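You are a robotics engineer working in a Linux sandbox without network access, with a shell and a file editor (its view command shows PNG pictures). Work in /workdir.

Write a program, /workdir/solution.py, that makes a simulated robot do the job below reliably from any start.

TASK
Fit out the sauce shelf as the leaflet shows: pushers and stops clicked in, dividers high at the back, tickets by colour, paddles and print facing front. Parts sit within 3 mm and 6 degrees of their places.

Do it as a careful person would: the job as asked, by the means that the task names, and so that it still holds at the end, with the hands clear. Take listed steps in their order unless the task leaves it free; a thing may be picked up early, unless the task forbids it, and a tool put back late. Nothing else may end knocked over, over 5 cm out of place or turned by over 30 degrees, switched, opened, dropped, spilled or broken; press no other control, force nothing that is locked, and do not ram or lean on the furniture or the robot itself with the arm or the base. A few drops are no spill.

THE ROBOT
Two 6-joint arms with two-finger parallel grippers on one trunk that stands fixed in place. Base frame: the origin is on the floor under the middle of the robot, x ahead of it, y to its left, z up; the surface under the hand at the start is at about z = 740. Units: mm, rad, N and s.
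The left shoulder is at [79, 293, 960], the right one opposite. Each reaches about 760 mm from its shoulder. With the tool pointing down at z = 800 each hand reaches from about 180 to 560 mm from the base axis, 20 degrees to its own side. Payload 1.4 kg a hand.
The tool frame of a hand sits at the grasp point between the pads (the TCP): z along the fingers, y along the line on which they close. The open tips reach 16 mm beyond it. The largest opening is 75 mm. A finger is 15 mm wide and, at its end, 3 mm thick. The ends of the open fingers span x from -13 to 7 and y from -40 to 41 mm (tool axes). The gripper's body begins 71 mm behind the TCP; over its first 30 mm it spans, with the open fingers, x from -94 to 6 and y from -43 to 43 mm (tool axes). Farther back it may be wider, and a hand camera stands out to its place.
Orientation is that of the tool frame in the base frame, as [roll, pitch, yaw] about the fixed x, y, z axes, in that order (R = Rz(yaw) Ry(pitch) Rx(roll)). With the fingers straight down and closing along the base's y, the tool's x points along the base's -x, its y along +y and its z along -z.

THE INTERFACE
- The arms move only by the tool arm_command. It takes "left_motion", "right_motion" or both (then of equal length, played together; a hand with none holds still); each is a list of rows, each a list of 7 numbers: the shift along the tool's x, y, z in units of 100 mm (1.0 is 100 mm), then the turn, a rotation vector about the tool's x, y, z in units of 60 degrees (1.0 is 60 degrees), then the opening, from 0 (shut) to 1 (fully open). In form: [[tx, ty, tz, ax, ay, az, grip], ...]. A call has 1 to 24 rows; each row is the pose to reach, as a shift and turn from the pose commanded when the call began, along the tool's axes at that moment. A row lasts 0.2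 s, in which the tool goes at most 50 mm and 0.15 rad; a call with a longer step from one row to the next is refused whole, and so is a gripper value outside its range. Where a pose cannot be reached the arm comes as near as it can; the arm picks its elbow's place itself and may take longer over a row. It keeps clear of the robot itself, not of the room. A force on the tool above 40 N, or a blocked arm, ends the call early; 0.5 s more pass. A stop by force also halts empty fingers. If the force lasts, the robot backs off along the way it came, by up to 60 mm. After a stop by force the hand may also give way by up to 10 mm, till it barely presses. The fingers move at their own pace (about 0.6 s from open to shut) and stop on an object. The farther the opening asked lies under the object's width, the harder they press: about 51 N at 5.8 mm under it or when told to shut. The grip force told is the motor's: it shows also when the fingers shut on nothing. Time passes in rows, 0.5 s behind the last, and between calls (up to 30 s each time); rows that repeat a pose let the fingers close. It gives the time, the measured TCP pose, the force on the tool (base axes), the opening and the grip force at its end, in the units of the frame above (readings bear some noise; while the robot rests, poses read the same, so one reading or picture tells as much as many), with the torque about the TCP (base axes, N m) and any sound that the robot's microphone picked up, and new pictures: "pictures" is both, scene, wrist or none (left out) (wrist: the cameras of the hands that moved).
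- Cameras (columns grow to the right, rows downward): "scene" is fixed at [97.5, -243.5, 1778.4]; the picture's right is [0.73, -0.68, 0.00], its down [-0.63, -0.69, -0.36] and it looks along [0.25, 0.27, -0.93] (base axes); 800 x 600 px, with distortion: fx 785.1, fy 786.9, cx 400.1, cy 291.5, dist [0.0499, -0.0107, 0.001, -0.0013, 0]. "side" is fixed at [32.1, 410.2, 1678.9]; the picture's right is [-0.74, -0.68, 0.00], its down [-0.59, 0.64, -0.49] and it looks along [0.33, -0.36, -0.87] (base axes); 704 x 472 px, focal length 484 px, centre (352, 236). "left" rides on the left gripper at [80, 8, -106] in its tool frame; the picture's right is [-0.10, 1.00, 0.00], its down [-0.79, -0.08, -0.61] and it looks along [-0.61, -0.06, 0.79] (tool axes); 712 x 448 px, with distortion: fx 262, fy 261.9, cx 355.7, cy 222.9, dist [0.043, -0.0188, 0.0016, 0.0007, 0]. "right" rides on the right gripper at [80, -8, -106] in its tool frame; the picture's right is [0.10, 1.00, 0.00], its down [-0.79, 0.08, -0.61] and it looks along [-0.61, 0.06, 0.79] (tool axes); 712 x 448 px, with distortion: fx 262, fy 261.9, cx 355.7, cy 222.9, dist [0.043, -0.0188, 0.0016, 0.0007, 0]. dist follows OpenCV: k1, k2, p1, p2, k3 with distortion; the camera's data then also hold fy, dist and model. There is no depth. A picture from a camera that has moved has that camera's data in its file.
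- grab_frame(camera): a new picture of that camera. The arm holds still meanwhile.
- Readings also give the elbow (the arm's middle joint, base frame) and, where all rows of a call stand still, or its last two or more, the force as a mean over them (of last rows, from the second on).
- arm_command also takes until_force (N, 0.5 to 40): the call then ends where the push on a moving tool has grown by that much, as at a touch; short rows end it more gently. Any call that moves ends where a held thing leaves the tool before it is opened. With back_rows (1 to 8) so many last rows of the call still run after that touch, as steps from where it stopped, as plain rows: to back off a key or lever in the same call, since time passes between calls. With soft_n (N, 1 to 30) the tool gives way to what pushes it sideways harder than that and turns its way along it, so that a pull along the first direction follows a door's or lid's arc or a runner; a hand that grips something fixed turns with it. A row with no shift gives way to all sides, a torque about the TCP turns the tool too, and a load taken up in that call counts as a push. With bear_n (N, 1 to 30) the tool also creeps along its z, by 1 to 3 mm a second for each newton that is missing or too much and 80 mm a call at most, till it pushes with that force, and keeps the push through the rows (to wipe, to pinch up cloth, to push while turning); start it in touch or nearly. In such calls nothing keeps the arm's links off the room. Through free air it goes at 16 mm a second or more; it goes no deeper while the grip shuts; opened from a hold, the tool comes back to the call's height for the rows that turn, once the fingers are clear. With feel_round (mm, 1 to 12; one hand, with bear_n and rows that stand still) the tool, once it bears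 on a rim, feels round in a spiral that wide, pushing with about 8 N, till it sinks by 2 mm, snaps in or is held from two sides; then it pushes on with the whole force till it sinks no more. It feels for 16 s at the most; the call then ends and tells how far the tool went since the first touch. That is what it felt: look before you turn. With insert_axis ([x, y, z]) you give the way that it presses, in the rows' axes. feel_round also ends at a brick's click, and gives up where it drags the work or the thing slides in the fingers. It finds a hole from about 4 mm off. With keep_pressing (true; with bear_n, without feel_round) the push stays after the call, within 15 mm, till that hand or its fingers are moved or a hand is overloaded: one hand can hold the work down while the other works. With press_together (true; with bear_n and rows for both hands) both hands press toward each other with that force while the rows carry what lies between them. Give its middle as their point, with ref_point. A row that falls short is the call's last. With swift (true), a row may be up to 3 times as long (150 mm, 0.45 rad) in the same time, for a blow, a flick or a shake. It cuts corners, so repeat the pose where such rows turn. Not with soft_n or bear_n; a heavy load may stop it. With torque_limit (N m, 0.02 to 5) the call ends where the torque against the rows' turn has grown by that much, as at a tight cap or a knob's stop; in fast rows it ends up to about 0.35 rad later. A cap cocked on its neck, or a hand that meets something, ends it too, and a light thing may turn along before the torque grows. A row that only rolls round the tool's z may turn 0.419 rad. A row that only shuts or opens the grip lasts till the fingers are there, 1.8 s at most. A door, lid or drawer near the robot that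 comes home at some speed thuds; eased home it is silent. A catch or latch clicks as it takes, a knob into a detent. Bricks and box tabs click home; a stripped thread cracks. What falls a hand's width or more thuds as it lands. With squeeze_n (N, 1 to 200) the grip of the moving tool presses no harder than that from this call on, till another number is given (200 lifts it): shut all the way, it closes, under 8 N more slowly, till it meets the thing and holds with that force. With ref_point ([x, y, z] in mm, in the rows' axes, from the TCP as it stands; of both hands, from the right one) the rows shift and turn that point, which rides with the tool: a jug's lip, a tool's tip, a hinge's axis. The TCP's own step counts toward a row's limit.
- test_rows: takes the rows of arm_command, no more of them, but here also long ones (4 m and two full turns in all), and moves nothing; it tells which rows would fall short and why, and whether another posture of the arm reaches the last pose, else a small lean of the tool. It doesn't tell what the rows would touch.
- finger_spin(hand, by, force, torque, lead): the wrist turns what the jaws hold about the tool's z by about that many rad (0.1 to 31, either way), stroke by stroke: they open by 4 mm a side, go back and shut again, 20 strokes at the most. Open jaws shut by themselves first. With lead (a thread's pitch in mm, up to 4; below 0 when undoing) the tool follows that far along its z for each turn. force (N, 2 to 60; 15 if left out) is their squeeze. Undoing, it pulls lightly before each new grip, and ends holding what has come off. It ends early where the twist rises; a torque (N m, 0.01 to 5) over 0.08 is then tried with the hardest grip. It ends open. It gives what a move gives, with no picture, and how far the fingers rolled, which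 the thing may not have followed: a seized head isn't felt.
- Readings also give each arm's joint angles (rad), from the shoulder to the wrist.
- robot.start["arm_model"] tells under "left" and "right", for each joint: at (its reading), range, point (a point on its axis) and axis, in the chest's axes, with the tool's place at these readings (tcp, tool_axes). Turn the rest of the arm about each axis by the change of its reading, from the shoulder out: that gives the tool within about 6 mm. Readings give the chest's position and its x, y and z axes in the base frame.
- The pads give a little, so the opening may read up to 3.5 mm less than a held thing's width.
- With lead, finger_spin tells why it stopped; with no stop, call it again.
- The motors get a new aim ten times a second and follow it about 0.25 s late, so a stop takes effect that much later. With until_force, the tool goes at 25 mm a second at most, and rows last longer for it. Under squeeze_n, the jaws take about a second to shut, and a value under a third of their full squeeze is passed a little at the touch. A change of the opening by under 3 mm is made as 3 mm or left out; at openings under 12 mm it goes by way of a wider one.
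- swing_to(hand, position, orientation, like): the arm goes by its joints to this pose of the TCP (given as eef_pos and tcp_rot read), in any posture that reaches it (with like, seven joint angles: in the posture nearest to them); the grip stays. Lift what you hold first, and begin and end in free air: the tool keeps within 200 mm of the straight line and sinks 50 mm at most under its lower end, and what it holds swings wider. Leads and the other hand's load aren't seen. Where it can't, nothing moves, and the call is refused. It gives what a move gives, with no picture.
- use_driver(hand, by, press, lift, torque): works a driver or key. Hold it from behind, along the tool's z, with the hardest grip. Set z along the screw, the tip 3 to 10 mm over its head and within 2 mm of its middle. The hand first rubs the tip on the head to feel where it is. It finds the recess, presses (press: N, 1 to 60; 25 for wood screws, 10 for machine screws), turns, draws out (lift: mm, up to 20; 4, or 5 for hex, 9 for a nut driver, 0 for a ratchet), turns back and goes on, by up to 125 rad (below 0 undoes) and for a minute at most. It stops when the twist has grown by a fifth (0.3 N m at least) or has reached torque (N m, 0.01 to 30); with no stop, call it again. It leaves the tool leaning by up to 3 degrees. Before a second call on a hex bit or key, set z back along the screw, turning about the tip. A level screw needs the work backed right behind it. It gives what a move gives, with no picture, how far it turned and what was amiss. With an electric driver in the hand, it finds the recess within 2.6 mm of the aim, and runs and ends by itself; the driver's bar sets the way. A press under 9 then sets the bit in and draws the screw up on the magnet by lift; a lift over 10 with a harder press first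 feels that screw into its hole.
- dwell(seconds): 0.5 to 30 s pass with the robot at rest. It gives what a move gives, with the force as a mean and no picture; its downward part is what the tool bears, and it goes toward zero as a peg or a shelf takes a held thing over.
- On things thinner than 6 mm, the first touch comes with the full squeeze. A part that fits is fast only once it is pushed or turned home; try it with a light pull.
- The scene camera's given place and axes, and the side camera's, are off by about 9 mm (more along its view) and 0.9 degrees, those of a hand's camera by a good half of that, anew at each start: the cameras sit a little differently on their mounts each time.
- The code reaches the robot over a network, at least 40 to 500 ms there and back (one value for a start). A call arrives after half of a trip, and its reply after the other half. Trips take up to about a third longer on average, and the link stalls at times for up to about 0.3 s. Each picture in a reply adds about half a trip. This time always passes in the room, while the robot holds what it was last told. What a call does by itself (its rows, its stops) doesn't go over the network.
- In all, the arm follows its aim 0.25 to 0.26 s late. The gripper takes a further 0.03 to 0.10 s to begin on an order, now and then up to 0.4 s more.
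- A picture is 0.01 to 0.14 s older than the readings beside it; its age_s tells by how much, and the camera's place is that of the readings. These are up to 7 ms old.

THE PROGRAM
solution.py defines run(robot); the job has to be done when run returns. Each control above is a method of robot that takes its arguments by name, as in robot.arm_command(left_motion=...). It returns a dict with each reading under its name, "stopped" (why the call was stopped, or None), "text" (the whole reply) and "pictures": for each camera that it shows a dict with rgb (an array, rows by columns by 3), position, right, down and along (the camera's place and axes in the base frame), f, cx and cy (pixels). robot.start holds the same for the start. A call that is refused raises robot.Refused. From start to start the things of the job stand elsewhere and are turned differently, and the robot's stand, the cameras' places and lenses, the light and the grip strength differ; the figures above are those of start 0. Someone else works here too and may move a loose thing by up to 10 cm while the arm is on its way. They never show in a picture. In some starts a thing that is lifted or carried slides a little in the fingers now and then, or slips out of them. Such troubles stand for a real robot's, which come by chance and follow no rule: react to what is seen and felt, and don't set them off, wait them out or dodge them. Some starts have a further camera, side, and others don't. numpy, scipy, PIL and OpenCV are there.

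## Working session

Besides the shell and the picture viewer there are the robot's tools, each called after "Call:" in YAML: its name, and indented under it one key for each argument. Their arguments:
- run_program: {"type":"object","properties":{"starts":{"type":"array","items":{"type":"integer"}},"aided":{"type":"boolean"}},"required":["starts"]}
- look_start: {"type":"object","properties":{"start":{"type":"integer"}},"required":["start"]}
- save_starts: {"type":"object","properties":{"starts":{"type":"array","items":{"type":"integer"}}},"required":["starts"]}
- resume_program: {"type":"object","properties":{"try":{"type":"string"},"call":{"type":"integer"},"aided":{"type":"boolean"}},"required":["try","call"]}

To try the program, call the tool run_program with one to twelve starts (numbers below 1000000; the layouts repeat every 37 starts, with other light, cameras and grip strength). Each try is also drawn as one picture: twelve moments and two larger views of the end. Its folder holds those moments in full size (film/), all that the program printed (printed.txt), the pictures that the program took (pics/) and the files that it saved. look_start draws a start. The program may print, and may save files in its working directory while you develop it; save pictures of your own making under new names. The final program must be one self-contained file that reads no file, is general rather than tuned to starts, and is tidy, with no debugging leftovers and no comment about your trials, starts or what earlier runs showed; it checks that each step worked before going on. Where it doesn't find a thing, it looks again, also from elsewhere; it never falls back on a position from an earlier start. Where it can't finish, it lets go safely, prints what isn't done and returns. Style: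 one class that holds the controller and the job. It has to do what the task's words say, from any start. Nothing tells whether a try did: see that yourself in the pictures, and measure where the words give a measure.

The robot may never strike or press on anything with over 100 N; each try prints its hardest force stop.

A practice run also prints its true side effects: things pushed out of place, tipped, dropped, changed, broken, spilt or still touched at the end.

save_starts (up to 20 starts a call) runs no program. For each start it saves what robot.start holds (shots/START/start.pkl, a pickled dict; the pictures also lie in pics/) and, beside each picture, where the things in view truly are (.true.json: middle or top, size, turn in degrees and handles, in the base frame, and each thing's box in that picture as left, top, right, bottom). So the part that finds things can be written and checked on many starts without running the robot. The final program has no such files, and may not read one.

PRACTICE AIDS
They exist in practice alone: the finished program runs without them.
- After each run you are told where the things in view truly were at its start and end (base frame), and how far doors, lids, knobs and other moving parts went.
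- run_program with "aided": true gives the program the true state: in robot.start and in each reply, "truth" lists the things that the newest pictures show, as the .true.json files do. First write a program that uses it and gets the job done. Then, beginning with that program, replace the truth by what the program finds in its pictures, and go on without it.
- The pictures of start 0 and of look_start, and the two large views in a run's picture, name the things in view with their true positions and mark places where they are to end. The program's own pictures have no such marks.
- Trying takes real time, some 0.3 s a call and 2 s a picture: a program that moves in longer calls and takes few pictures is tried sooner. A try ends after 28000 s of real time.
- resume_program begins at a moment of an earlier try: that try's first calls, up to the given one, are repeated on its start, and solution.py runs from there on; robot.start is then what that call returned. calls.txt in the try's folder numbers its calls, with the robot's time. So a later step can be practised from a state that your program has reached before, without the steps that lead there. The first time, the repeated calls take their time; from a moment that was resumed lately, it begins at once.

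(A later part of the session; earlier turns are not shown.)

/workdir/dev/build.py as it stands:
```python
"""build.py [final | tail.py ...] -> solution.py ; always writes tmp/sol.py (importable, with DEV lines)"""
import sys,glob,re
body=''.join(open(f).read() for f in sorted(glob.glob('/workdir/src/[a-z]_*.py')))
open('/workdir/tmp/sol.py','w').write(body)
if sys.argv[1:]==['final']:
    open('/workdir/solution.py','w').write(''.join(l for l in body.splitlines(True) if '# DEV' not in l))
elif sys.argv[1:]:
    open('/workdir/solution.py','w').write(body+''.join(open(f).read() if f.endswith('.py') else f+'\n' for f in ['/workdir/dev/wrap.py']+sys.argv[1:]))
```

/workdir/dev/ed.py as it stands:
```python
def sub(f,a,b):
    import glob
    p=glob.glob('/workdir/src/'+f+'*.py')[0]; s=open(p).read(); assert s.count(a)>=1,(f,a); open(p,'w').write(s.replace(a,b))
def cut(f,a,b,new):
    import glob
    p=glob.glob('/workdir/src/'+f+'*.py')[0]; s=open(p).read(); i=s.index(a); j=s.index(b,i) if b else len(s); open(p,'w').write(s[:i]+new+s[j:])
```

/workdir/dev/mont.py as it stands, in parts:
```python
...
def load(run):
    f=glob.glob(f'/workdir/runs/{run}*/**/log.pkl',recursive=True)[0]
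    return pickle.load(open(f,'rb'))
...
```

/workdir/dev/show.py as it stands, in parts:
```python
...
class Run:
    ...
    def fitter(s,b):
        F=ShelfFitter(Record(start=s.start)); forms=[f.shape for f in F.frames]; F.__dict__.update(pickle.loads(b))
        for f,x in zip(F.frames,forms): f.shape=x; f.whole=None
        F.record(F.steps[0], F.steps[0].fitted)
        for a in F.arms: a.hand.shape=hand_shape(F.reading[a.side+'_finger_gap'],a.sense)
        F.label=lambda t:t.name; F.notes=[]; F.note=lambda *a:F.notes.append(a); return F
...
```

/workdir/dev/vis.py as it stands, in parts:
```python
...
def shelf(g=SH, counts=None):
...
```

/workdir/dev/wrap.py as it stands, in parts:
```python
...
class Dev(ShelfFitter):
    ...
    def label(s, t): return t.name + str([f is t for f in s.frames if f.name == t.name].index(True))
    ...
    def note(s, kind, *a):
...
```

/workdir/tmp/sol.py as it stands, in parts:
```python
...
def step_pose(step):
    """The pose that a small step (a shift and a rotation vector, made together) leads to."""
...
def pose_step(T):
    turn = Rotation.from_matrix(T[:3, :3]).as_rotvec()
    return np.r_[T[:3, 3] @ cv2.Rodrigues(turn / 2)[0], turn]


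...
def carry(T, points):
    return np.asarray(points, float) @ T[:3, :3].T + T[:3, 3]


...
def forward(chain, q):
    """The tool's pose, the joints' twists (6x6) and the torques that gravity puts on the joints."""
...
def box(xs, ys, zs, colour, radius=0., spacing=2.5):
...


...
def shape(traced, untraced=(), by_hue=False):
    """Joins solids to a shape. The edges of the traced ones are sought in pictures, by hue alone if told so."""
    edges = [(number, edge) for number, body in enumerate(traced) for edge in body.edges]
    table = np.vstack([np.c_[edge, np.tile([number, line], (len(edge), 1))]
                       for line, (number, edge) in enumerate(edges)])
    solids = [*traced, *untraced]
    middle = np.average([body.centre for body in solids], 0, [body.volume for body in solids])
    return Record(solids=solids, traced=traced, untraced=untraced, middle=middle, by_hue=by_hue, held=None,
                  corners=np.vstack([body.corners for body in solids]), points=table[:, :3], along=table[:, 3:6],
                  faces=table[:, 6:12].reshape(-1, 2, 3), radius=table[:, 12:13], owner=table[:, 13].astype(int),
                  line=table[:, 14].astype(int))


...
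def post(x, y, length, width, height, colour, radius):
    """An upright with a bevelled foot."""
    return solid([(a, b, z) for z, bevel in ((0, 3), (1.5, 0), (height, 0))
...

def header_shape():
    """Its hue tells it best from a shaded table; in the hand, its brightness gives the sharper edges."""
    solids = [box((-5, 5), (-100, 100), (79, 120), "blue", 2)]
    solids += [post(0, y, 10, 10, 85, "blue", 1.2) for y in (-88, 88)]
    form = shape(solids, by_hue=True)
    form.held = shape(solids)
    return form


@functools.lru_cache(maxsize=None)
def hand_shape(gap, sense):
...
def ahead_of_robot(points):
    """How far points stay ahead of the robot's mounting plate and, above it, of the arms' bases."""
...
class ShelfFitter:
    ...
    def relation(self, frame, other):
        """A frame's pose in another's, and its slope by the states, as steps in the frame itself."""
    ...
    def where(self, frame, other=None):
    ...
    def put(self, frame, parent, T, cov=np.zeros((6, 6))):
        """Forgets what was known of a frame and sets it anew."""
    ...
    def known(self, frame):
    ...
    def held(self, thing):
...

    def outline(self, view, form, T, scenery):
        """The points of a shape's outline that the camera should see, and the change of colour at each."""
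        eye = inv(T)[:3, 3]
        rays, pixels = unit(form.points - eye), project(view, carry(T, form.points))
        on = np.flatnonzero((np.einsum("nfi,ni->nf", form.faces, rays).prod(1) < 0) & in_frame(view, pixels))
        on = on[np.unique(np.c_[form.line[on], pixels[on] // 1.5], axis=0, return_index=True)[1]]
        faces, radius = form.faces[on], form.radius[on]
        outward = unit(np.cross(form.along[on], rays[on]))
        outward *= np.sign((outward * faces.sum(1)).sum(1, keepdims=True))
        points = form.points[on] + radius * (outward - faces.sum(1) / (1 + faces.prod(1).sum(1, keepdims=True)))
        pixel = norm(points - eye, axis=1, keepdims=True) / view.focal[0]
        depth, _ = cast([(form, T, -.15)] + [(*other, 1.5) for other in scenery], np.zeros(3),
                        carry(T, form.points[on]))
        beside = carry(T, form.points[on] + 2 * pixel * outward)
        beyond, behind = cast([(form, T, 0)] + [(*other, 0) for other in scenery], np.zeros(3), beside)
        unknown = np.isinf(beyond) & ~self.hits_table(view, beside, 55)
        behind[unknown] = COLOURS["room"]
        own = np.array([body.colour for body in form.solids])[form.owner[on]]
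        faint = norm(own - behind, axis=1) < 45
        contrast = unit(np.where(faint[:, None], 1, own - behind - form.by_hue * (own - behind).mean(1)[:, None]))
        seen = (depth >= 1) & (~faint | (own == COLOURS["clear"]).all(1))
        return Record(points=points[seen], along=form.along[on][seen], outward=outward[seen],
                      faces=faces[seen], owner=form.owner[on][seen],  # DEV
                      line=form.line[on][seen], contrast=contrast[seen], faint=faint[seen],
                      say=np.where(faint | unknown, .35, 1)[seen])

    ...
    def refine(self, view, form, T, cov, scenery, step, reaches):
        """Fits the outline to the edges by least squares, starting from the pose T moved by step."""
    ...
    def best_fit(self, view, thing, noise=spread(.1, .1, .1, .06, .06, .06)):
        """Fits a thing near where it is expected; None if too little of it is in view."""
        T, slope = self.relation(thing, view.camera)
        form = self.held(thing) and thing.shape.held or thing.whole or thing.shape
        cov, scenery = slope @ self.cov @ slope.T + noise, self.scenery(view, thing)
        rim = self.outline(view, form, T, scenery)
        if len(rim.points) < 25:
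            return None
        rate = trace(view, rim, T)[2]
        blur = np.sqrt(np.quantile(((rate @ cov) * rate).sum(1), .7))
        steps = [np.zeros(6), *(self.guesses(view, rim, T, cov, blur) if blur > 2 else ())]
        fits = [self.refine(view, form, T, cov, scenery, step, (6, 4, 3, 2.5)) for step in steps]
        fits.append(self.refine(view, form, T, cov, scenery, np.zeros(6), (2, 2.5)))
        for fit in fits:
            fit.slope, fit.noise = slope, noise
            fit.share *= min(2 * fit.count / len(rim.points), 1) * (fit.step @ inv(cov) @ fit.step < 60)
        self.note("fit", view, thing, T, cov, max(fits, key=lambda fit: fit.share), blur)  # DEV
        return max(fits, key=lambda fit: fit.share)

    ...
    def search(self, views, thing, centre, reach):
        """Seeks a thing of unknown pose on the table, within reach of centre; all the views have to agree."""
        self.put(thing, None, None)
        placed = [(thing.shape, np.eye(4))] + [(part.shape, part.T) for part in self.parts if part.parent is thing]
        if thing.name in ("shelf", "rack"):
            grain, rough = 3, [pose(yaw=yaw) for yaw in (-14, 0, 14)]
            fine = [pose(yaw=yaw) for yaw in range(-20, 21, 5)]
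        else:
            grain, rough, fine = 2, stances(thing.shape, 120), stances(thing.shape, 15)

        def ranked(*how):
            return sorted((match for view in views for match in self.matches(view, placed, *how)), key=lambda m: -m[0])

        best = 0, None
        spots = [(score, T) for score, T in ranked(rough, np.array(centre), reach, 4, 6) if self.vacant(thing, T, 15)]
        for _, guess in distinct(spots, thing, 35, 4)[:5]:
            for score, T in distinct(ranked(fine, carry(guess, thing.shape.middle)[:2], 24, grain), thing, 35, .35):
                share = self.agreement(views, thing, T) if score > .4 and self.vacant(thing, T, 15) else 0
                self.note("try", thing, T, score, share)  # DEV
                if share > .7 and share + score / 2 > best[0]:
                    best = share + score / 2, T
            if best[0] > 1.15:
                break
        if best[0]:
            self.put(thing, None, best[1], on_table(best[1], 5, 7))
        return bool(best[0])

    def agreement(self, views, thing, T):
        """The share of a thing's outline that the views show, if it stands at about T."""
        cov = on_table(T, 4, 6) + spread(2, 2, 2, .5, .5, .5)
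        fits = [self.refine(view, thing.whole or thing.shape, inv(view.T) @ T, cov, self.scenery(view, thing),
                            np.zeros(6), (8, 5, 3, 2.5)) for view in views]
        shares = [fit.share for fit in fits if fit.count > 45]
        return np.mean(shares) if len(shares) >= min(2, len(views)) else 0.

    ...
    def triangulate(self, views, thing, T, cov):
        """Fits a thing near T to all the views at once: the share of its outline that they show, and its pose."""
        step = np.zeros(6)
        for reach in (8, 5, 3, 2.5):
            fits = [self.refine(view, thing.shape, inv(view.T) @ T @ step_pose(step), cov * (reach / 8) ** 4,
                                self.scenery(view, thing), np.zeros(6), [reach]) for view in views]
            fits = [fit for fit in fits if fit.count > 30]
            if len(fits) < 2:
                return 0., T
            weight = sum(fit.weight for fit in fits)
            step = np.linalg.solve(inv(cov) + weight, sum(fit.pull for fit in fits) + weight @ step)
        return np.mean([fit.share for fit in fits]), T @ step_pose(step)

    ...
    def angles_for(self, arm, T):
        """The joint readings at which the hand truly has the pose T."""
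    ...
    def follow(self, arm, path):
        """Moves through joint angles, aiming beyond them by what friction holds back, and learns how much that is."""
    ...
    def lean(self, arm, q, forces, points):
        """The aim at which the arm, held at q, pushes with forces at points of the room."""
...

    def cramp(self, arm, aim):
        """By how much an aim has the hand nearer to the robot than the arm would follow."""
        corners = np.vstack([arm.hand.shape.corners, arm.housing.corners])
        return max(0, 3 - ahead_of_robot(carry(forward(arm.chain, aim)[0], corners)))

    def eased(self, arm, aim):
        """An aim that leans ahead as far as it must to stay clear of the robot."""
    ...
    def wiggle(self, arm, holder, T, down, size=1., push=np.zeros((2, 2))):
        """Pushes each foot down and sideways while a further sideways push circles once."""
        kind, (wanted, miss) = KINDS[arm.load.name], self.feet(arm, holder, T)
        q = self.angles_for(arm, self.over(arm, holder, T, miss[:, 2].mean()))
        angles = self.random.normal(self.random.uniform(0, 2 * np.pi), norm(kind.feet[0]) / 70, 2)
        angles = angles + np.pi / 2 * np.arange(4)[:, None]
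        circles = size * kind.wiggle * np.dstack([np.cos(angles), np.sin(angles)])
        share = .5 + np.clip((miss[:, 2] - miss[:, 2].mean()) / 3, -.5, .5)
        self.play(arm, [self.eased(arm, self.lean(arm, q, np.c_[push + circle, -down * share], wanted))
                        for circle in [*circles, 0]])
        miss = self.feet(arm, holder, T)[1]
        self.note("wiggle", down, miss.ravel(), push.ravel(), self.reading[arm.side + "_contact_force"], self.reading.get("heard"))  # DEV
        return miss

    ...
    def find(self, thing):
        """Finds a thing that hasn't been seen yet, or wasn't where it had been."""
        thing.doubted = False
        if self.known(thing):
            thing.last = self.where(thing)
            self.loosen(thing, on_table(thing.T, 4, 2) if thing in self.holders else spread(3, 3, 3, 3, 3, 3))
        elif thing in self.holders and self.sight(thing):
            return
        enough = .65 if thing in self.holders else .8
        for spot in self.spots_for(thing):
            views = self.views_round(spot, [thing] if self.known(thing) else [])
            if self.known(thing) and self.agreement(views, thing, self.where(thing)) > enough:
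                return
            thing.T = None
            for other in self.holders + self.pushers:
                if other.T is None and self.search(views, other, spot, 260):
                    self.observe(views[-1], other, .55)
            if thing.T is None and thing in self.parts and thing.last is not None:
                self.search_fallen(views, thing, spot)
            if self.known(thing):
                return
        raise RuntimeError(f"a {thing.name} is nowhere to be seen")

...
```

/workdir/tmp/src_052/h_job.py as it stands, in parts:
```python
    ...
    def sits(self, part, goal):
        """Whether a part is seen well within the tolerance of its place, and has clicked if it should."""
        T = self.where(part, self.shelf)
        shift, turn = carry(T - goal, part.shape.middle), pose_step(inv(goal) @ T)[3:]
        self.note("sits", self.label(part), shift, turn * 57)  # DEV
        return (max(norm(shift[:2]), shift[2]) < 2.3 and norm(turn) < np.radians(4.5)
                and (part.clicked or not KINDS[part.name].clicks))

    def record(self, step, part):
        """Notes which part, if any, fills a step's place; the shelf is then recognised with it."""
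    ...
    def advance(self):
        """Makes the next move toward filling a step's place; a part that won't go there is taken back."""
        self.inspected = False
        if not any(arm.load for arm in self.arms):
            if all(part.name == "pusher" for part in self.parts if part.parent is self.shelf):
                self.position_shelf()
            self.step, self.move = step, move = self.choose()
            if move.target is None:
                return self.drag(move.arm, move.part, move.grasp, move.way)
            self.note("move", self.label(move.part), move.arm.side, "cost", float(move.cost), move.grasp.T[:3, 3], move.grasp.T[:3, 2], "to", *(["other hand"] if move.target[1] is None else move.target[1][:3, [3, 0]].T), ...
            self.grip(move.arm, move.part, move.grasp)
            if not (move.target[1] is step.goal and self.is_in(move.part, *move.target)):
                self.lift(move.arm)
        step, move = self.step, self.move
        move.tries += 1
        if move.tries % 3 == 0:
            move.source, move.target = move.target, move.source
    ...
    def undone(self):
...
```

```bash
cd /workdir; export OMP_NUM_THREADS=1; python - <<'E'
import sys; sys.path.insert(0,'dev')
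from ed import *
cut('b','def header_shape():','@functools','''def header_shape():
    """Lying in its own shade on the table, it is best told by its hue."""
    form = shape([box((-5, 5), (-100, 100), (79, 120), "blue", 2)]
                 + [post(0, y, 10, 10, 85, "blue", 1.2) for y in (-88, 88)])
    form.loose = shape(form.solids, by_hue=True)
    return form


''')
sub('b','''    return Record(solids=solids, traced=traced, untraced=untraced, middle=middle, by_hue=by_hue, held=None,
                  corners=np.vstack([body.corners for body in solids]), points=table[:, :3], along=table[:, 3:6],
                  faces=table[:, 6:12].reshape(-1, 2, 3), radius=table[:, 12:13], owner=table[:, 13].astype(int),
                  line=table[:, 14].astype(int))
''','''    return Record(solids=solids, traced=traced, untraced=untraced, middle=middle, by_hue=by_hue, held=None, loose=None,
                  corners=np.vstack([body.corners for body in solids]), points=table[:, :3], along=table[:, 3:6],
                  faces=table[:, 6:12].reshape(-1, 2, 3), radius=table[:, 12:13], owner=table[:, 13].astype(int),
                  line=table[:, 14].astype(int))
''')
sub('d','''    def outline(self, view''','''    def form_of(self, thing):
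        """The shape by which a thing is best recognised where it is now."""
        special = thing.shape.held if self.held(thing) else thing.whole if thing.parent else thing.shape.loose
        return special or thing.whole or thing.shape

    def outline(self, view''')
sub('d','''        special = thing.shape.held if self.held(thing) else thing.whole if thing.parent else thing.shape.loose
        return special or thing.whole or thing.shape
''','''        return (self.held(thing) and thing.shape.held or not thing.parent and thing.shape.loose
                or thing.whole or thing.shape)
''')
sub('d','''        T, slope = self.relation(thing, view.camera)
        form = self.held(thing) and thing.shape.held or thing.whole or thing.shape
''','''        (T, slope), form = self.relation(thing, view.camera), self.form_of(thing)
''')
sub('d','self.refine(view, thing.whole or thing.shape, inv(view.T) @ T, cov','self.refine(view, self.form_of(thing), inv(view.T) @ T, cov')
sub('d','''            fits = [self.refine(view, thing.shape, inv(view.T) @ T @ step_pose(step), cov * (reach / 8) ** 4,''','''            fits = [self.refine(view, self.form_of(thing), inv(view.T) @ T @ step_pose(step), cov * (reach / 8) ** 4,''')
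sub('h','''            thing.T = None
            for other in''','''            self.put(thing, None, None)
            for other in''')
E
awk -F'[][]' '$2+0>=96 && $2+0<=220' runs/053_start488/log.txt | grep -E 'move|fit pusher|fit shelf|held|above|gauge|MISHAP|grasp| in ' | sed 's/  */ /g' | cut -c1-140; awk -F'[][]' '$2+0>=123 && $2+0<=128' runs/053_start488/log.txt | grep wiggle | sed 's/  */ /g'
```

```text
[96] fit shelf0 OK sh 0.88 n 817 blur 0.6 chi 3 [ 0.3 -0.24 -0.32 -0.07 0.04 -0.09]
[96] fit pusher1 BAD sh 0.15 n 117 blur 3.8 chi 12 [ 7.38 4.22 5.26 -2.91 -0.47 1.05]
[96] fit pusher1 BAD sh 0.17 n 127 blur 6.7 chi 11 [ 1.6 17.18 -0.42 2.17 -4. -8.05]
[99] fit shelf0 OK sh 0.91 n 429 blur 0.4 chi 2 [ 0.53 0.08 0.15 0.03 -0.09 -0.12]
[99] fit pusher1 BAD sh 0.20 n 124 blur 3.3 chi 11 [ 0.75 2.53 8.25 0.04 4.92 -1.87]
[99] fit pusher1 BAD sh 0.42 n 91 blur 6.4 chi 41 [ 5.48 25.66 3.72 -14.84 1.35 -5.34]
[99] fit pusher1 OK sh 0.83 n 152 blur 5.4 chi 2 [ 4.23 2.83 -0.19 0.02 0.01 5.82]
[99] move pusher1 left cost 9.50 [-23.74 0. 48. ] [ 0.71 0. -0.71] to [48. 88. 14.] [1. 0. 0.] True
[106] fit shelf0 OK sh 0.91 n 453 blur 1.7 chi 1 [-0.41 0.25 -0.17 -0.01 0.13 0.07]
[106] fit pusher1 OK sh 1.00 n 142 blur 0.7 chi 5 [ 0.69 0.1 -0.33 0.01 -0.06 0.12]
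[111] fit shelf0 OK sh 0.79 n 408 blur 0.7 chi 3 [-0.37 0.36 0.1 0.02 0.14 0.05]
[111] fit pusher1 OK sh 1.00 n 142 blur 0.5 chi 4 [ 0.62 0.17 -0.2 0. -0.03 0.06]
[111] grasp pusher [ 0.76 1.34 -0.12 0.23 0.1 0.18]
[116] fit shelf0 OK sh 0.94 n 457 blur 1.0 chi 1 [ 0.16 -0.36 0.4 0. 0.01 -0.11]
[116] fit pusher1 OK sh 0.99 n 110 blur 1.8 chi 1 [ 1.12 0.02 0.36 -0.01 -0.53 0.08]
[116] held pusher [ 1.84 0.03 0.25 -0. -0.43 0.07] 51.10
[121] fit shelf0 OK sh 0.91 n 353 blur 0.5 chi 2 [ 0.38 0.07 -0.07 -0.04 -0.03 -0.05]
[121] fit pusher1 OK sh 1.00 n 105 blur 3.4 chi 0 [-0.16 -0.01 -0.37 0. 0.75 0.04]
[123] above [ 0.1 -0.88 9.23 0.08 -0.88 9.15]
[128] gauge [8.63 8.64] [-0.41 0.02 0.22 0. -0.14 0. ]
[132] fit shelf0 OK sh 0.93 n 335 blur 1.0 chi 0 [ 0.15 -0.06 0.01 -0.04 0.02 0.01]
[132] fit pusher1 OK sh 0.99 n 107 blur 3.4 chi 0 [ 0.57 -0.04 -0.39 0.02 0.41 0.01]
[134] above [-0.23 -0.68 8.07 -0.22 -0.68 8.04]
[139] gauge [8.04 7.88] [-0.78 0.04 0.44 -0.01 -0.3 0. ]
[143] fit shelf0 OK sh 0.94 n 338 blur 1.0 chi 0 [-0.28 -0.3 0.02 0.01 -0.01 0. ]
[143] fit pusher1 OK sh 0.85 n 106 blur 3.3 chi 0 [ 1.08 -0.07 -0.42 0. 0.06 0.01]
[145] above [1.13 0.38 9.74 1.06 0.38 9.72]
[150] gauge [8.88 8.66] [-0.27 0.01 0.15 -0. -0.1 0. ]
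[154] fit shelf0 OK sh 0.94 n 338 blur 1.0 chi 0 [ 0.09 0.15 0.08 -0.02 0.02 0.04]
[154] fit pusher1 OK sh 0.83 n 105 blur 3.4 chi 0 [ 0.45 -0.04 -0.24 -0.01 0.2 0.03]
[156] above [0.31 0.62 8.57 0.31 0.62 8.51]
[161] gauge [8.56 8.39] [-0.46 0.02 0.27 -0. -0.19 0. ]
[165] fit shelf0 OK sh 0.93 n 338 blur 1.0 chi 0 [ 0.14 -0.32 -0.03 0.02 -0.01 0.06]
[165] fit pusher1 OK sh 0.92 n 105 blur 3.4 chi 0 [ 0.66 -0.03 -0.18 -0.05 -0.08 0.09]
[168] above [ 0.39 -1.27 9.03 0.4 -1.26 9.02]
[173] gauge [9.07 8.94] [-0.14 0.01 0.08 -0. -0.06 0. ]
[177] fit shelf0 OK sh 0.93 n 336 blur 1.0 chi 1 [-0.53 0.25 -0.01 0.01 -0.03 -0.15]
[177] fit pusher1 OK sh 0.99 n 105 blur 3.4 chi 0 [ 0.34 -0.02 -0.12 -0.02 0.04 0.07]
[179] above [ 0.8 -0.4 10.08 0.81 -0.4 10.08]
[184] gauge [9.64 9.49] [ 0.21 -0.01 -0.12 0. 0.08 -0. ]
[186] MISHAP the pusher doesn't go in
[196] fit shelf0 OK sh 0.92 n 351 blur 1.0 chi 0 [ 0.37 0.12 0.05 -0.02 0.01 0. ]
[196] fit pusher1 OK sh 1.00 n 105 blur 3.4 chi 0 [-0.13 -0. 0.08 -0. 0.02 0.06]
[199] above [-0.13 -0.41 8.72 -0.06 -0.41 8.67]
[205] in [-2.58 -2.33 -0.06 -2.25 -2.33 -0.29] [-0.45 0.6 -0.63]
[210] fit shelf0 OK sh 0.95 n 301 blur 1.0 chi 6 [-1.2 0.54 -0.05 -0.03 0.01 0.42]
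[210] fit pusher1 OK sh 1.00 n 108 blur 4.6 chi 1 [ 0.52 0.02 -0.4 0.01 0.1 -0.05]
[210] move pusher0 right cost 9.34 [-23.42 0. 49.62] [ 0.38 0. -0.92] to [48. 0. 14.] [1. 0. 0.] True
[216] fit shelf0 OK sh 0.90 n 105 blur 0.5 chi 2 [-0.87 0.14 -0.09 -0.03 -0.05 0.2 ]
[216] fit pusher0 BAD sh 0.42 n 160 blur 0.6 chi 1 [ 0.41 0.02 0.06 0. 0.01 -0.14]
[216] fit pusher0 OK sh 0.97 n 159 blur 9.0 chi 1 [ 0.91 3.45 -0.49 0.03 0.18 -1.29]
[220] fit shelf0 OK sh 0.95 n 61 blur 0.5 chi 1 [-0.56 0.06 -0.31 -0.04 -0.03 0.12]
[220] fit pusher0 OK sh 0.98 n 145 blur 1.7 chi 1 [ 0.2 0.54 -0.25 0.03 0.02 0.05]
[220] grasp pusher [ 0.42 0.49 -0.05 -0.08 0.04 0.27]
[124] wiggle 4 [ 0.83 -0.38 9.14 0.78 -0.38 8.96] [0. 0. 0. 0.] [-0.4, -0.1, 1.3] None
[125] wiggle 4 [0.79 0.99 8.97 0.7 0.99 8.97] [-0.08 0.04 -0.08 0.04] [0.3, 0.1, 1.4] None
[126] wiggle 4 [0.84 0.26 8.94 0.83 0.26 8.91] [-0.16 -0.06 -0.15 -0.06] [-1.1, 1.8, 1.1] None
[127] wiggle 4 [1.58 1.21 8.48 1.48 1.21 8.44] [-0.25 -0.09 -0.23 -0.09] [-1.2, -0.1, 0.7] None
[128] wiggle 4 [-0.03 -1.84 8.63 0.09 -1.83 8.64] [-0.4 -0.21 -0.38 -0.21] [0.8, 0.1, 1.6] None
```

```bash
cd /workdir; export OMP_NUM_THREADS=1; awk -F'[][]' '$2+0>=296 && $2+0<=420' runs/053_start494/log.txt | grep -E 'move|above|gauge|MISHAP|stopped| in |wiggle' | sed 's/  */ /g; s/right hand out of reach, approached as far as the arm can//; s/"right joints allow[^"]*"//' | cut -c1-190; grep -h 'stopped' runs/0{37,41,50,53}*/log.txt | sed 's/  */ /g; s/hand out of reach, approached as far as the arm can//; s/"[a-z]* joints allow[^"]*"//' | cut -c1-190
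```

```text
[296] wiggle 14 [-1.75 1.78 -1.29 -1.92 1.78 -1.35] [0. 0. 0. 0.] [-0.6, -0.8, 12.8] None
[296] in [-1.75 1.78 -1.29 -1.92 1.78 -1.35] [-0.05 -0.02 0.16]
[301] move stop2 right cost 5.17 [-3.92 0. 43.62] [ 0.38 0. -0.92] to [-79. -88. 10.] [1. 0. 0.] True
[323] above [ 0.86 -0.14 12.05 1.1 -0.14 12.2 ]
[324] wiggle 4 [-0.56 -4.34 10.84 -0.27 -4.35 9.79] [0. 0. 0. 0.] [0.2, -0.6, 0.9] None
[325] wiggle 4 [ 1.09 -3.2 10.76 1.45 -3.2 9.89] [0.06 0.2 0.03 0.2 ] [2.2, 0.5, 2.2] None
[326] wiggle 4 [ 1.36 -3.29 10.83 1.61 -3.29 10.14] [-0.05 0.4 -0.12 0.4 ] [1.3, 0.8, 2.8] None
[327] wiggle 4 [ 1.44 -3.46 10.5 1.55 -3.46 9.78] [-0.19 0.6 -0.28 0.6 ] [0.3, -2.1, 3.8] None
[328] wiggle 4 [-0.04 14.74 9.56 -0.63 14.67 12.33] [-0.33 0.8 -0.43 0.8 ] [-0.2, -1.4, 1.4] None
[328] gauge [ 9.56 12.33] [ 0.67 0.04 -0.62 -0.01 0.03 -0. ]
[337] above [ 0.56 0.52 11.16 0.27 0.52 11.01]
[338] wiggle 4 [-2.37 -0.54 8.4 -2.47 -0.54 8.39] [0. 0. 0. 0.] [1.8, 2.1, 0.7] None
[339] wiggle 7 [-0.82 0.86 3.75 -0.92 0.85 4.15] [0.2 0.05 0.2 0.05] [2.6, 2.2, 1.8] None
[340] wiggle 7 [-0.78 0.75 1.65 -0.95 0.74 1.88] [ 0.28 -0.03 0.29 -0.03] [-1.1, -2.2, 6.5] None
[341] wiggle 14 [-0.41 0.02 1.64 -0.42 0.02 1.94] [0. 0. 0. 0.] [0.8, 1.6, 12.3] None
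[342] wiggle 22 [-1.27 1.02 0.89 -1.63 1.02 1.23] [0. 0. 0. 0.] [-0.7, -0.9, 20.1] None
[343] stopped ['t: 489.4', ": row 1 (row 1: the arm would meet the robot's body; short by 20.0 mm and 0.07 rad)", ] [0.9 0.77 1.69 0.74 0.34 0.88]
[344] MISHAP the right arm stopped short (out of reach)
[356] above [-0.91 1.07 10.45 -1.03 1.07 10.37]
[357] wiggle 4 [-0.22 0.94 10.4 -0.15 0.94 10.3 ] [0. 0. 0. 0.] [-1.9, -2.4, 3.5] None
[358] wiggle 4 [-1.65 1.88 10.88 -1.97 1.87 10.7 ] [ 0.02 -0.09 0.02 -0.09] [-2.3, -3.0, 3.2] None
[359] wiggle 4 [ 3.77 -3.06 10.95 4.14 -3.06 10.19] [ 0.19 -0.28 0.21 -0.28] [3.0, 4.2, 3.3] None
[360] wiggle 4 [ 4.21 -3.3 10.24 4.54 -3.3 9.58] [-0.01 -0.08 0.01 -0.08] [-1.1, -2.4, 3.1] None
[361] wiggle 4 [ 2.61 -1.93 10.35 2.61 -1.93 9.57] [-0.21 0.12 -0.19 0.12] [-3.1, -4.6, 3.3] None
[361] gauge [10.35 9.57] [-0.61 -0.04 0.56 -0.01 -0.03 -0.01]
[370] above [ 0.4 0.2 10.28 0.66 0.2 10.49]
[371] wiggle 4 [-1.74 0.45 8.98 -1.82 0.45 8.82] [0. 0. 0. 0.] [1.8, 1.0, 1.2] None
[372] wiggle 7 [0.17 0.82 4.1 0.3 0.82 4.05] [ 0.17 -0.05 0.18 -0.05] [0.0, 0.0, 1.8] None
[373] wiggle 7 [0.97 0.56 1.08 1.09 0.56 1.15] [ 0.16 -0.13 0.15 -0.13] [0.1, -1.0, 4.7] None
[374] wiggle 14 [ 0.5 0.59 -0.76 0.6 0.6 -0.62] [0. 0. 0. 0.] [-0.9, -0.9, 11.8] None
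[375] wiggle 22 [-0.05 2.75 -0.52 -0.14 2.75 -0.19] [0. 0. 0. 0.] [-1.2, -2.3, 19.6] None
[376] stopped ['t: 531.5', ": row 3 (row 3: the arm would meet the robot's body; short by 9.0 mm and 0.035 rad)", ] [0.87 0.8 1.6 0.81 0.3 0.86]
[377] MISHAP the right arm stopped short (out of reach)
[392] above [ 1.4 1.2 11.56 1.4 1.2 11.49]
[393] wiggle 4 [-0.27 -0.04 7.44 -0.11 -0.04 7.04] [0. 0. 0. 0.] [-5.7, -1.8, 2.5] None
[394] wiggle 7 [ 1.64 -2.43 0.17 1.94 -2.43 -0.12] [0.03 0. 0.01 0. ] [3.3, 1.9, 5.0] None
[395] wiggle 8 [ 1.96 -2.92 -0.71 2.32 -2.92 -0.6 ] [0. 0. 0. 0.] [3.8, 1.1, 8.9] None
[397] in [-1.12 -0.77 -0.49 -1.03 -0.77 -0.36] [ 0.12 0.73 -0.08]
[400] move stop2 right cost 11.17 [-3.92 0. 43.62] [ 0.38 0. -0.92] to [-79. -88. 10.] [1. 0. 0.] True
[168] stopped ['t: 263.5', , 'stopped in row 2 (right hand): the held thing left the tool; the commanded pose is now the measured one'] [-0.45 0.17 1.79 1.15 0.29 1.58]
[169] MISHAP the right arm stopped short (stopped in row 2 (right hand): the held thing left the tool; the commanded pose is now the measured one)
[667] stopped ['t: 887.9', , 'stops so far: 1, the hardest at 45 N', 'stopped in row 5 (left hand): the force on the tool passed its limit at 45 N (the readings are from after the stop); the
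[668] MISHAP the left arm stopped short (stopped in row 5 (left hand): the force on the tool passed its limit at 45 N (the readings are from after the stop); the commanded pose is now the me
[749] stopped ['t: 1004.9', , 'stops so far: 2, the hardest at 45 N', 'stopped in row 5 (left hand): the force on the tool passed its limit at 40 N (the readings are from after the stop); th
[750] MISHAP the left arm stopped short (stopped in row 5 (left hand): the force on the tool passed its limit at 40 N (the readings are from after the stop); the commanded pose is now the me
[343] stopped ['t: 489.4', "right : row 1 (row 1: the arm would meet the robot's body; short by 20.0 mm and 0.07 rad)", ] [0.9 0.77 1.69 0.74 0.34 0.88]
[344] MISHAP the right arm stopped short (out of reach)
[376] stopped ['t: 531.5', "right : row 3 (row 3: the arm would meet the robot's body; short by 9.0 mm and 0.035 rad)", ] [0.87 0.8 1.6 0.81 0.3 0.86]
[377] MISHAP the right arm stopped short (out of reach)
```

```bash
cd /workdir; export OMP_NUM_THREADS=1; python dev/build.py; cat dev/wrap.py | head -70; cat > tmp/t4.py <<'E'
import sys; sys.path.insert(0,'/workdir/dev')
from show import *
R=Run('053_start494'); F=R.fitter(zlib.decompress(R.snaps[max(n for n in R.snaps if n<343)][4])); a=F.right
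for q in ([0.9,0.77,1.69,0.74,0.34,0.88],[0.87,0.8,1.6,0.81,0.3,0.86]):
    T=forward(a.chain,np.array(q))[0]; print(T[:3,3],T[:3,2],T[:3,0])
    for c in (a.hand.shape.corners,a.housing.corners):
        P=carry(T,c); print(P[np.argsort(P[:,0])[:4]].round(), ahead_of_robot(P))
print([e[0] for e in R.log[:20]])
E
python tmp/t4.py; sed -n 341,345p runs/053_start494/calls.txt | cut -c1-300
```

```text
# ======================================================= dev wrapper
import pickle, time, traceback, os
np.set_printoptions(precision=2, suppress=True, linewidth=200)
def deg(v): return np.r_[v[:3], np.degrees(v[3:])]
class Spy:
    def __init__(s, robot): s.robot = robot; s.start = robot.start; s.Refused = robot.Refused; s.n = 0; s.last = robot.start; s.rt = 0
    def __getattr__(s, k):
        def call(**kw):
            s.n += 1; t = time.time(); s.last = getattr(s.robot, k)(**kw); s.rt += time.time() - t; return s.last
        return call
class Dev(ShelfFitter):
    log = []; lines = []; marks = []
    def say(s, *a): s.lines.append('[%d] ' % s.robot.n + ' '.join(('%.2f' % x if isinstance(x, float) else str(x)) for x in a))
    def label(s, t): return t.name + str([f is t for f in s.frames if f.name == t.name].index(True))
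    def state(s):
        d = {k: v for k, v in s.__dict__.items() if k != 'robot'}; d['reading'] = {k: v for k, v in s.reading.items() if k != 'pictures'}
        forms = [f.shape for f in s.frames]
        for f in s.frames: f.shape = None
        whole, s.shelf.whole = s.shelf.whole, None
        b = pickle.dumps(d); s.shelf.whole = whole
        for f, x in zip(s.frames, forms): f.shape = x
        return b
    def snap(s, camera):
        v = super().snap(camera); v.n = s.robot.n; p = s.robot.last['pictures'][camera.name]
        import zlib
        s.log.append(('snap', v.n, camera.name, {k: x for k, x in p.items() if k != 'rgb'}, zlib.compress(s.state(), 1))); return v
    def note(s, kind, *a):
        if kind == 'fit':
            view, thing, T, cov, fit, blur = a; found = fit.share >= .7
            s.say('  fit', s.label(thing), 'OK ' if found else 'BAD', 'sh %.2f n %d blur %.1f chi %.0f' % (fit.share, fit.count, blur, fit.step @ inv(cov) @ fit.step), deg(fit.step))
            if fit.count: s.log.append(('fit', view.n, s.label(thing), T @ step_pose(fit.step), fit.rim.points.astype(np.float32), fit.good, found))
        elif kind == 'try': a[3] > .55 and s.say('   try', s.label(a[0]), a[1][:3, 3], a[1][2, :3], float(a[2]), float(a[3]))
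        elif kind == 'mark':
            s.say('MARK', *a); s.marks.append((s.robot.n, a, s.state()))
        else: s.say(kind, *a)
def restore(F, b):
    forms = [f.shape for f in F.frames]; F.__dict__.update(pickle.loads(b))
    for f, x in zip(F.frames, forms): f.shape = x; f.whole = None
    F.record(F.steps[0], F.steps[0].fitted)
RESUME = None
def run(robot):
    t0 = time.time(); spy = Spy(robot)
    if RESUME:
        import base64, zlib
        start, n, b = pickle.loads(zlib.decompress(base64.b64decode(RESUME))); now = spy.start; spy.start = start
        F = Dev(spy); restore(F, b); spy.n = n
    else: F = Dev(spy)
    try: main(F)
    except Exception: F.say(traceback.format_exc()); print(traceback.format_exc()[-1500:])
    print('calls', spy.n, 'robot t', F.reading['t'], 'real %.0f in calls %.0f' % (time.time() - t0, spy.rt))
    st = dict(spy.start); st['pictures'] = {c: {k: x for k, x in p.items() if k != 'rgb'} for c, p in st['pictures'].items()}
    pickle.dump(dict(start=st, log=F.log, marks=F.marks), open('log.pkl', 'wb')); open('log.txt', 'w').write('\n'.join(F.lines) + '\n')
[277.64 -63.54 713.56] [ 0.23 -0.25 -0.94] [-0.97 -0.06 -0.22]
[[226. -55. 912.]
 [226.  28. 889.]
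 [256. -88. 790.]
 [256.  -5. 768.]] 86.38951289824317
[[148. -65. 822.]
 [148. -23. 811.]
 [158. -75. 785.]
 [158. -33. 773.]] -11.551982267369965
[288.89 -55.51 717.68] [ 0.18 -0.24 -0.95] [-0.98 -0.04 -0.18]
[[246. -49. 918.]
 [246.  34. 897.]
 [270. -80. 795.]
 [270.   3. 774.]] 106.1259167555609
[[164. -57. 832.]
 [164. -14. 821.]
 [172. -67. 794.]
 [172. -24. 783.]] 4.371126115186769
['snap', 'fit', 'snap', 'fit', 'snap', 'fit', 'snap', 'fit', 'fit', 'fit', 'fit', 'fit', 'snap', 'fit', 'fit', 'fit', 'snap', 'fit', 'fit', 'fit']
341 486.5 s arm_command
342 488.5 s arm_command
343 489.4 s arm_command
344 490.3 s swing_to
345 491.5 s arm_command
```

```bash
cd /workdir; export OMP_NUM_THREADS=1; grep -n "def form_of" src/*; cat > tmp/t4.py <<'E'
import sys; sys.path.insert(0,'/workdir/dev')
from show import *
R=Run('053_start494'); F=R.fitter(zlib.decompress(R.snaps[max(n for n in R.snaps if n<343)][4])); a=F.right
print(a.load.name,F.shelf.T[:3,3],a.bias*1000,pose_step(a.grasp.T@a.load.T)*[1,1,1,57,57,57], a.errors[0]*1000)
P=F.shelf.T@F.step.goal
for name,hand in (('plan',P@a.grasp.T),('real',P@inv(a.load.T))):
    q=F.angles_for(a,hand); print(name,q)
    for f in (8,14,22,30,36):
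        aim=F.lean(a,q,(0,0,-f),P[:3,3]); e=F.eased(a,aim); print(f,aim,'cramp %.1f'%F.cramp(a,aim),'eased %.1f'%F.cramp(a,e), forward(a.chain,aim)[0][:3,3])
E
python tmp/t4.py;  awk -F'[][]' '$2+0>=300 && $2+0<=345' runs/053_start494/log.txt | grep -E 'settle|held|grasp' | sed 's/  */ /g' | cut -c1-170
```

```text
src/d_vision.py:24:    def form_of(self, thing):
stop [461.89 124.32 739.96] [ 0.88 -5.66 -0.98 -2.14  3.27  0.89] [ 2.31  0.25 -2.11  0.11  2.82 -0.02] [ 20.4    4.79   1.83  23.62  18.22 -37.08]
plan [0.83 0.71 1.37 0.76 0.26 0.84]
8 [0.83 0.75 1.4  0.8  0.25 0.84] cramp 0.0 eased 0.0 [355.52  10.51 772.01]
14 [0.83 0.78 1.42 0.83 0.25 0.83] cramp 0.0 eased 0.0 [339.32  -5.39 753.99]
22 [0.83 0.82 1.45 0.88 0.23 0.83] cramp 0.0 eased 0.0 [316.92 -27.47 733.22]
30 [0.83 0.87 1.48 0.92 0.22 0.83] cramp 0.0 eased 0.0 [293.86 -50.27 716.22]
36 [0.83 0.9  1.5  0.95 0.22 0.82] cramp 0.0 eased 0.0 [276.32 -67.65 705.97]
real [0.86 0.67 1.43 0.71 0.3  0.85]
8 [0.86 0.71 1.46 0.75 0.29 0.85] cramp 0.0 eased 0.0 [348.92   9.31 773.12]
14 [0.86 0.75 1.48 0.79 0.27 0.85] cramp 0.0 eased 0.0 [331.23  -7.56 754.88]
22 [0.86 0.79 1.51 0.84 0.26 0.84] cramp 0.0 eased 0.0 [306.83 -30.98 734.32]
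30 [0.86 0.83 1.54 0.9  0.24 0.84] cramp 0.0 eased 0.0 [281.81 -55.12 718.1 ]
36 [0.86 0.87 1.56 0.93 0.22 0.84] cramp 6.1 eased 0.0 [262.85 -73.44 708.79]
[308] settle [ 0.55 -0.46 -1.14] [-0.61 -0.28 3.87 -6.46 -2.83 0.1 ] [-1.25 0.59 0.1 -2.85 -1.15 -0.76]
[310] grasp stop [ 0.83 -0.92 -0.74 0.16 -0.21 -0.14]
[315] held stop [-0.02 0.05 0.26 0.05 0.75 -0.03] 59.00
[321] settle [-1.88 0.73 -2. ] [ 6.07 3.98 1.48 -1.33 10.31 3.73] [ 1.88 -6.99 1.33 -3.45 4.05 1.84]
[322] settle [-0.36 0.7 1.12] [ 0.16 -0.16 -6.53 8.23 -0.36 -2.81] [ 1.95 -7.06 -1.52 0.09 3.87 0.55]
[333] settle [-1.4 0.55 0.05] [ 1.35 1.24 -1.8 4.97 -0.41 -1.75] [ 1.38 -5.15 -1.79 0.68 3.12 0.13]
[334] settle [-0.52 2.1 0.03] [ 2.07 -3.05 6.14 -10.8 1.46 -0.37] [ 2.26 -6.44 0.94 -4.16 3.47 -0.03]
[335] settle [-2.54 0.75 -1.08] [ 2.17 1.37 2.18 1.77 -1.88 2.77] [ 3.23 -5.83 1.92 -3.34 2.65 0.57]
[336] settle [0.24 0.64 0.28] [-1.34 -1.33 -0.52 -1.59 -0.79 -1.87] [ 2.62 -6.41 1.69 -4.04 2.3 -0.28]
```

```bash
cd /workdir; export OMP_NUM_THREADS=1; python - <<'E'
import sys; sys.path.insert(0,'dev')
from ed import *
cut('e','    def cramp(self','','''    def cramp(self, arm, aim, margin=3.):
        """By how much an aim has the hand nearer to the robot than the arm would follow."""
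        corners = np.vstack([arm.hand.shape.corners, arm.housing.corners])
        return max(0, margin - ahead_of_robot(carry(forward(arm.chain, aim)[0], corners)))

    def eased(self, arm, aim, down):
        """An aim that presses with the force down, and leans ahead as far as it must to stay clear of the robot."""
        for _ in range(20):
            if self.cramp(arm, aim, 2 + down / 4):
                aim = self.lean(arm, aim - arm.bias, (.2 + down / 100, 0, 0), self.where(arm.hand)[:3, 3])
        return aim

''')
sub('g','np.c_[push + circle, -down * share], wanted))','np.c_[push + circle, -down * share], wanted), down)')
sub('h','''        self.inspected = False
        if not any(arm.load for arm in self.arms):
''','''        self.inspected = False
        if not any(arm.load for arm in self.arms):
            for step in self.undone():
                for part in step.parts:
                    if self.known(part) and self.sits(part, step.goal):
                        return self.record(step, part)
''')
sub('h','''        self.note("sits", self.label(part), shift, turn * 57)  # DEV''','''        norm(shift) < 30 and self.note("sits", self.label(part), shift, turn * 57)  # DEV''')
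E
sed -n '/def advance/,/def inspect/p' src/h_job.py; awk -F'[][]' '$2+0>=560 && $2+0<=695' runs/053_start481/log.txt | grep -E 'move|ticket0|MISHAP' | sed 's/  */ /g' | cut -c1-130 | tail -22
```

```text
    def advance(self):
        """Makes the next move toward filling a step's place; a part that won't go there is taken back."""
        self.inspected = False
        if not any(arm.load for arm in self.arms):
            for step in self.undone():
                for part in step.parts:
                    if self.known(part) and self.sits(part, step.goal):
                        return self.record(step, part)
            if all(part.name == "pusher" for part in self.parts if part.parent is self.shelf):
                self.position_shelf()
            self.step, self.move = step, move = self.choose()
            if move.target is None:
                return self.drag(move.arm, move.part, move.grasp, move.way)
            self.note("move", self.label(move.part), move.arm.side, "cost", float(move.cost), move.grasp.T[:3, 3], move.grasp.T[:3, 2], "to", *(["other hand"] if move.target[1] is None else move.target[1][:3, [3, 0]].T), move.target[1] is step.goal)  # DEV
            self.grip(move.arm, move.part, move.grasp)
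            if not (move.target[1] is step.goal and self.is_in(move.part, *move.target)):
                self.lift(move.arm)
        step, move = self.step, self.move
        move.tries += 1
        if move.tries % 3 == 0:
            move.source, move.target = move.target, move.source
            move.part.shunned.append((move.arm, move.grasp))
        if move.target[1] is step.goal:
            self.seat(move.arm, *move.target)
            missing = self.look(move.arm, self.shelf, move.part).missing
            self.record(step, move.part)
            if missing or not self.sits(move.part, step.goal):
                self.inspect()
        elif move.target[1] is None:
            self.hand_over(move.arm, step.goal)
        elif move.part.name == "pusher" or not move.target[0]:
            self.set_down(move.arm, *move.target)
        else:
            self.seat(move.arm, *move.target)

    def inspect(self):
[576] move ticket2 right cost 5.93 [-5.67 0. 35.12] [ 0.26 0. -0.97] to [-106. -88. 10.] [1. 0. 0.] True
[610] move header0 left cost 6.81 [ 0. 4.21 108.55] [-0. -0.61 -0.79] to [101. 0. 10.] [1. 0. 0.] True
[657] fit ticket0 OK sh 0.91 n 54 blur 2.8 chi 5 [ 0.22 0. -0.43 0.18 -5.07 0.54]
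[661] fit ticket0 OK sh 0.81 n 47 blur 0.3 chi 2 [-0.09 0.15 0.33 -0.05 -0.15 -0.35]
[661] sits ticket0 [-0.98 0.14 -0.2 ] [ 0.1 -5.15 0.18]
[661] MISHAP a ticket doesn't sit right
[667] move ticket0 right cost 13.39 [-5.92 0. 34.62] [ 0.38 0. -0.92] to [-106. 88. 10.] [1. 0. 0.] True
[671] fit ticket0 OK sh 0.99 n 71 blur 0.5 chi 1 [ 0.15 -0.03 -0.43 0.29 -0.11 -0. ]
[675] fit ticket0 BAD sh 0.66 n 70 blur 0.4 chi 1 [ 0.26 0.01 -0.06 -0.08 -0.16 -0.02]
[675] fit ticket0 OK sh 0.96 n 67 blur 5.9 chi 3 [ 0.14 -0.57 -1.9 -2.19 5.56 0.21]
[675] SLID ticket0 [ 0.14 -0.57 -1.9 -2.18 5.53 0.21] 
[680] fit ticket0 OK sh 1.00 n 36 blur 3.1 chi 1 [ 0.62 0.25 0.13 0.15 -0.39 -0.03]
[685] fit ticket0 OK sh 1.00 n 69 blur 2.6 chi 1 [ 0.2 -0.04 -1.19 -0.18 1.19 -0.05]
[685] sits ticket0 [ 0.42 -0. -1.17] [-0.17 1.18 -0.04]
[690] fit ticket0 OK sh 0.96 n 55 blur 2.8 chi 2 [ 0.27 -0.02 -0.03 0.21 -0.27 0.53]
[694] fit ticket0 OK sh 0.79 n 48 blur 0.4 chi 2 [ 0.18 -0.08 -0.1 -0.1 -0.18 -0.32]
[694] sits ticket0 [ 0.31 -0.09 -0.14] [ 0.08 -0.43 0.22]
```

```bash
cd /workdir && ls && wc -l src/*.py && cat dev/x1.py
```

```text
dev
pics
runs
shots
solution.py
src
start0
tmp
   141 src/a_geometry.py
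   315 src/b_shapes.py
   165 src/c_filter.py
   356 src/d_vision.py
   131 src/e_motion.py
   193 src/f_plan.py
   237 src/g_handle.py
   275 src/h_job.py
  1813 total

def main(F): F.work()
```

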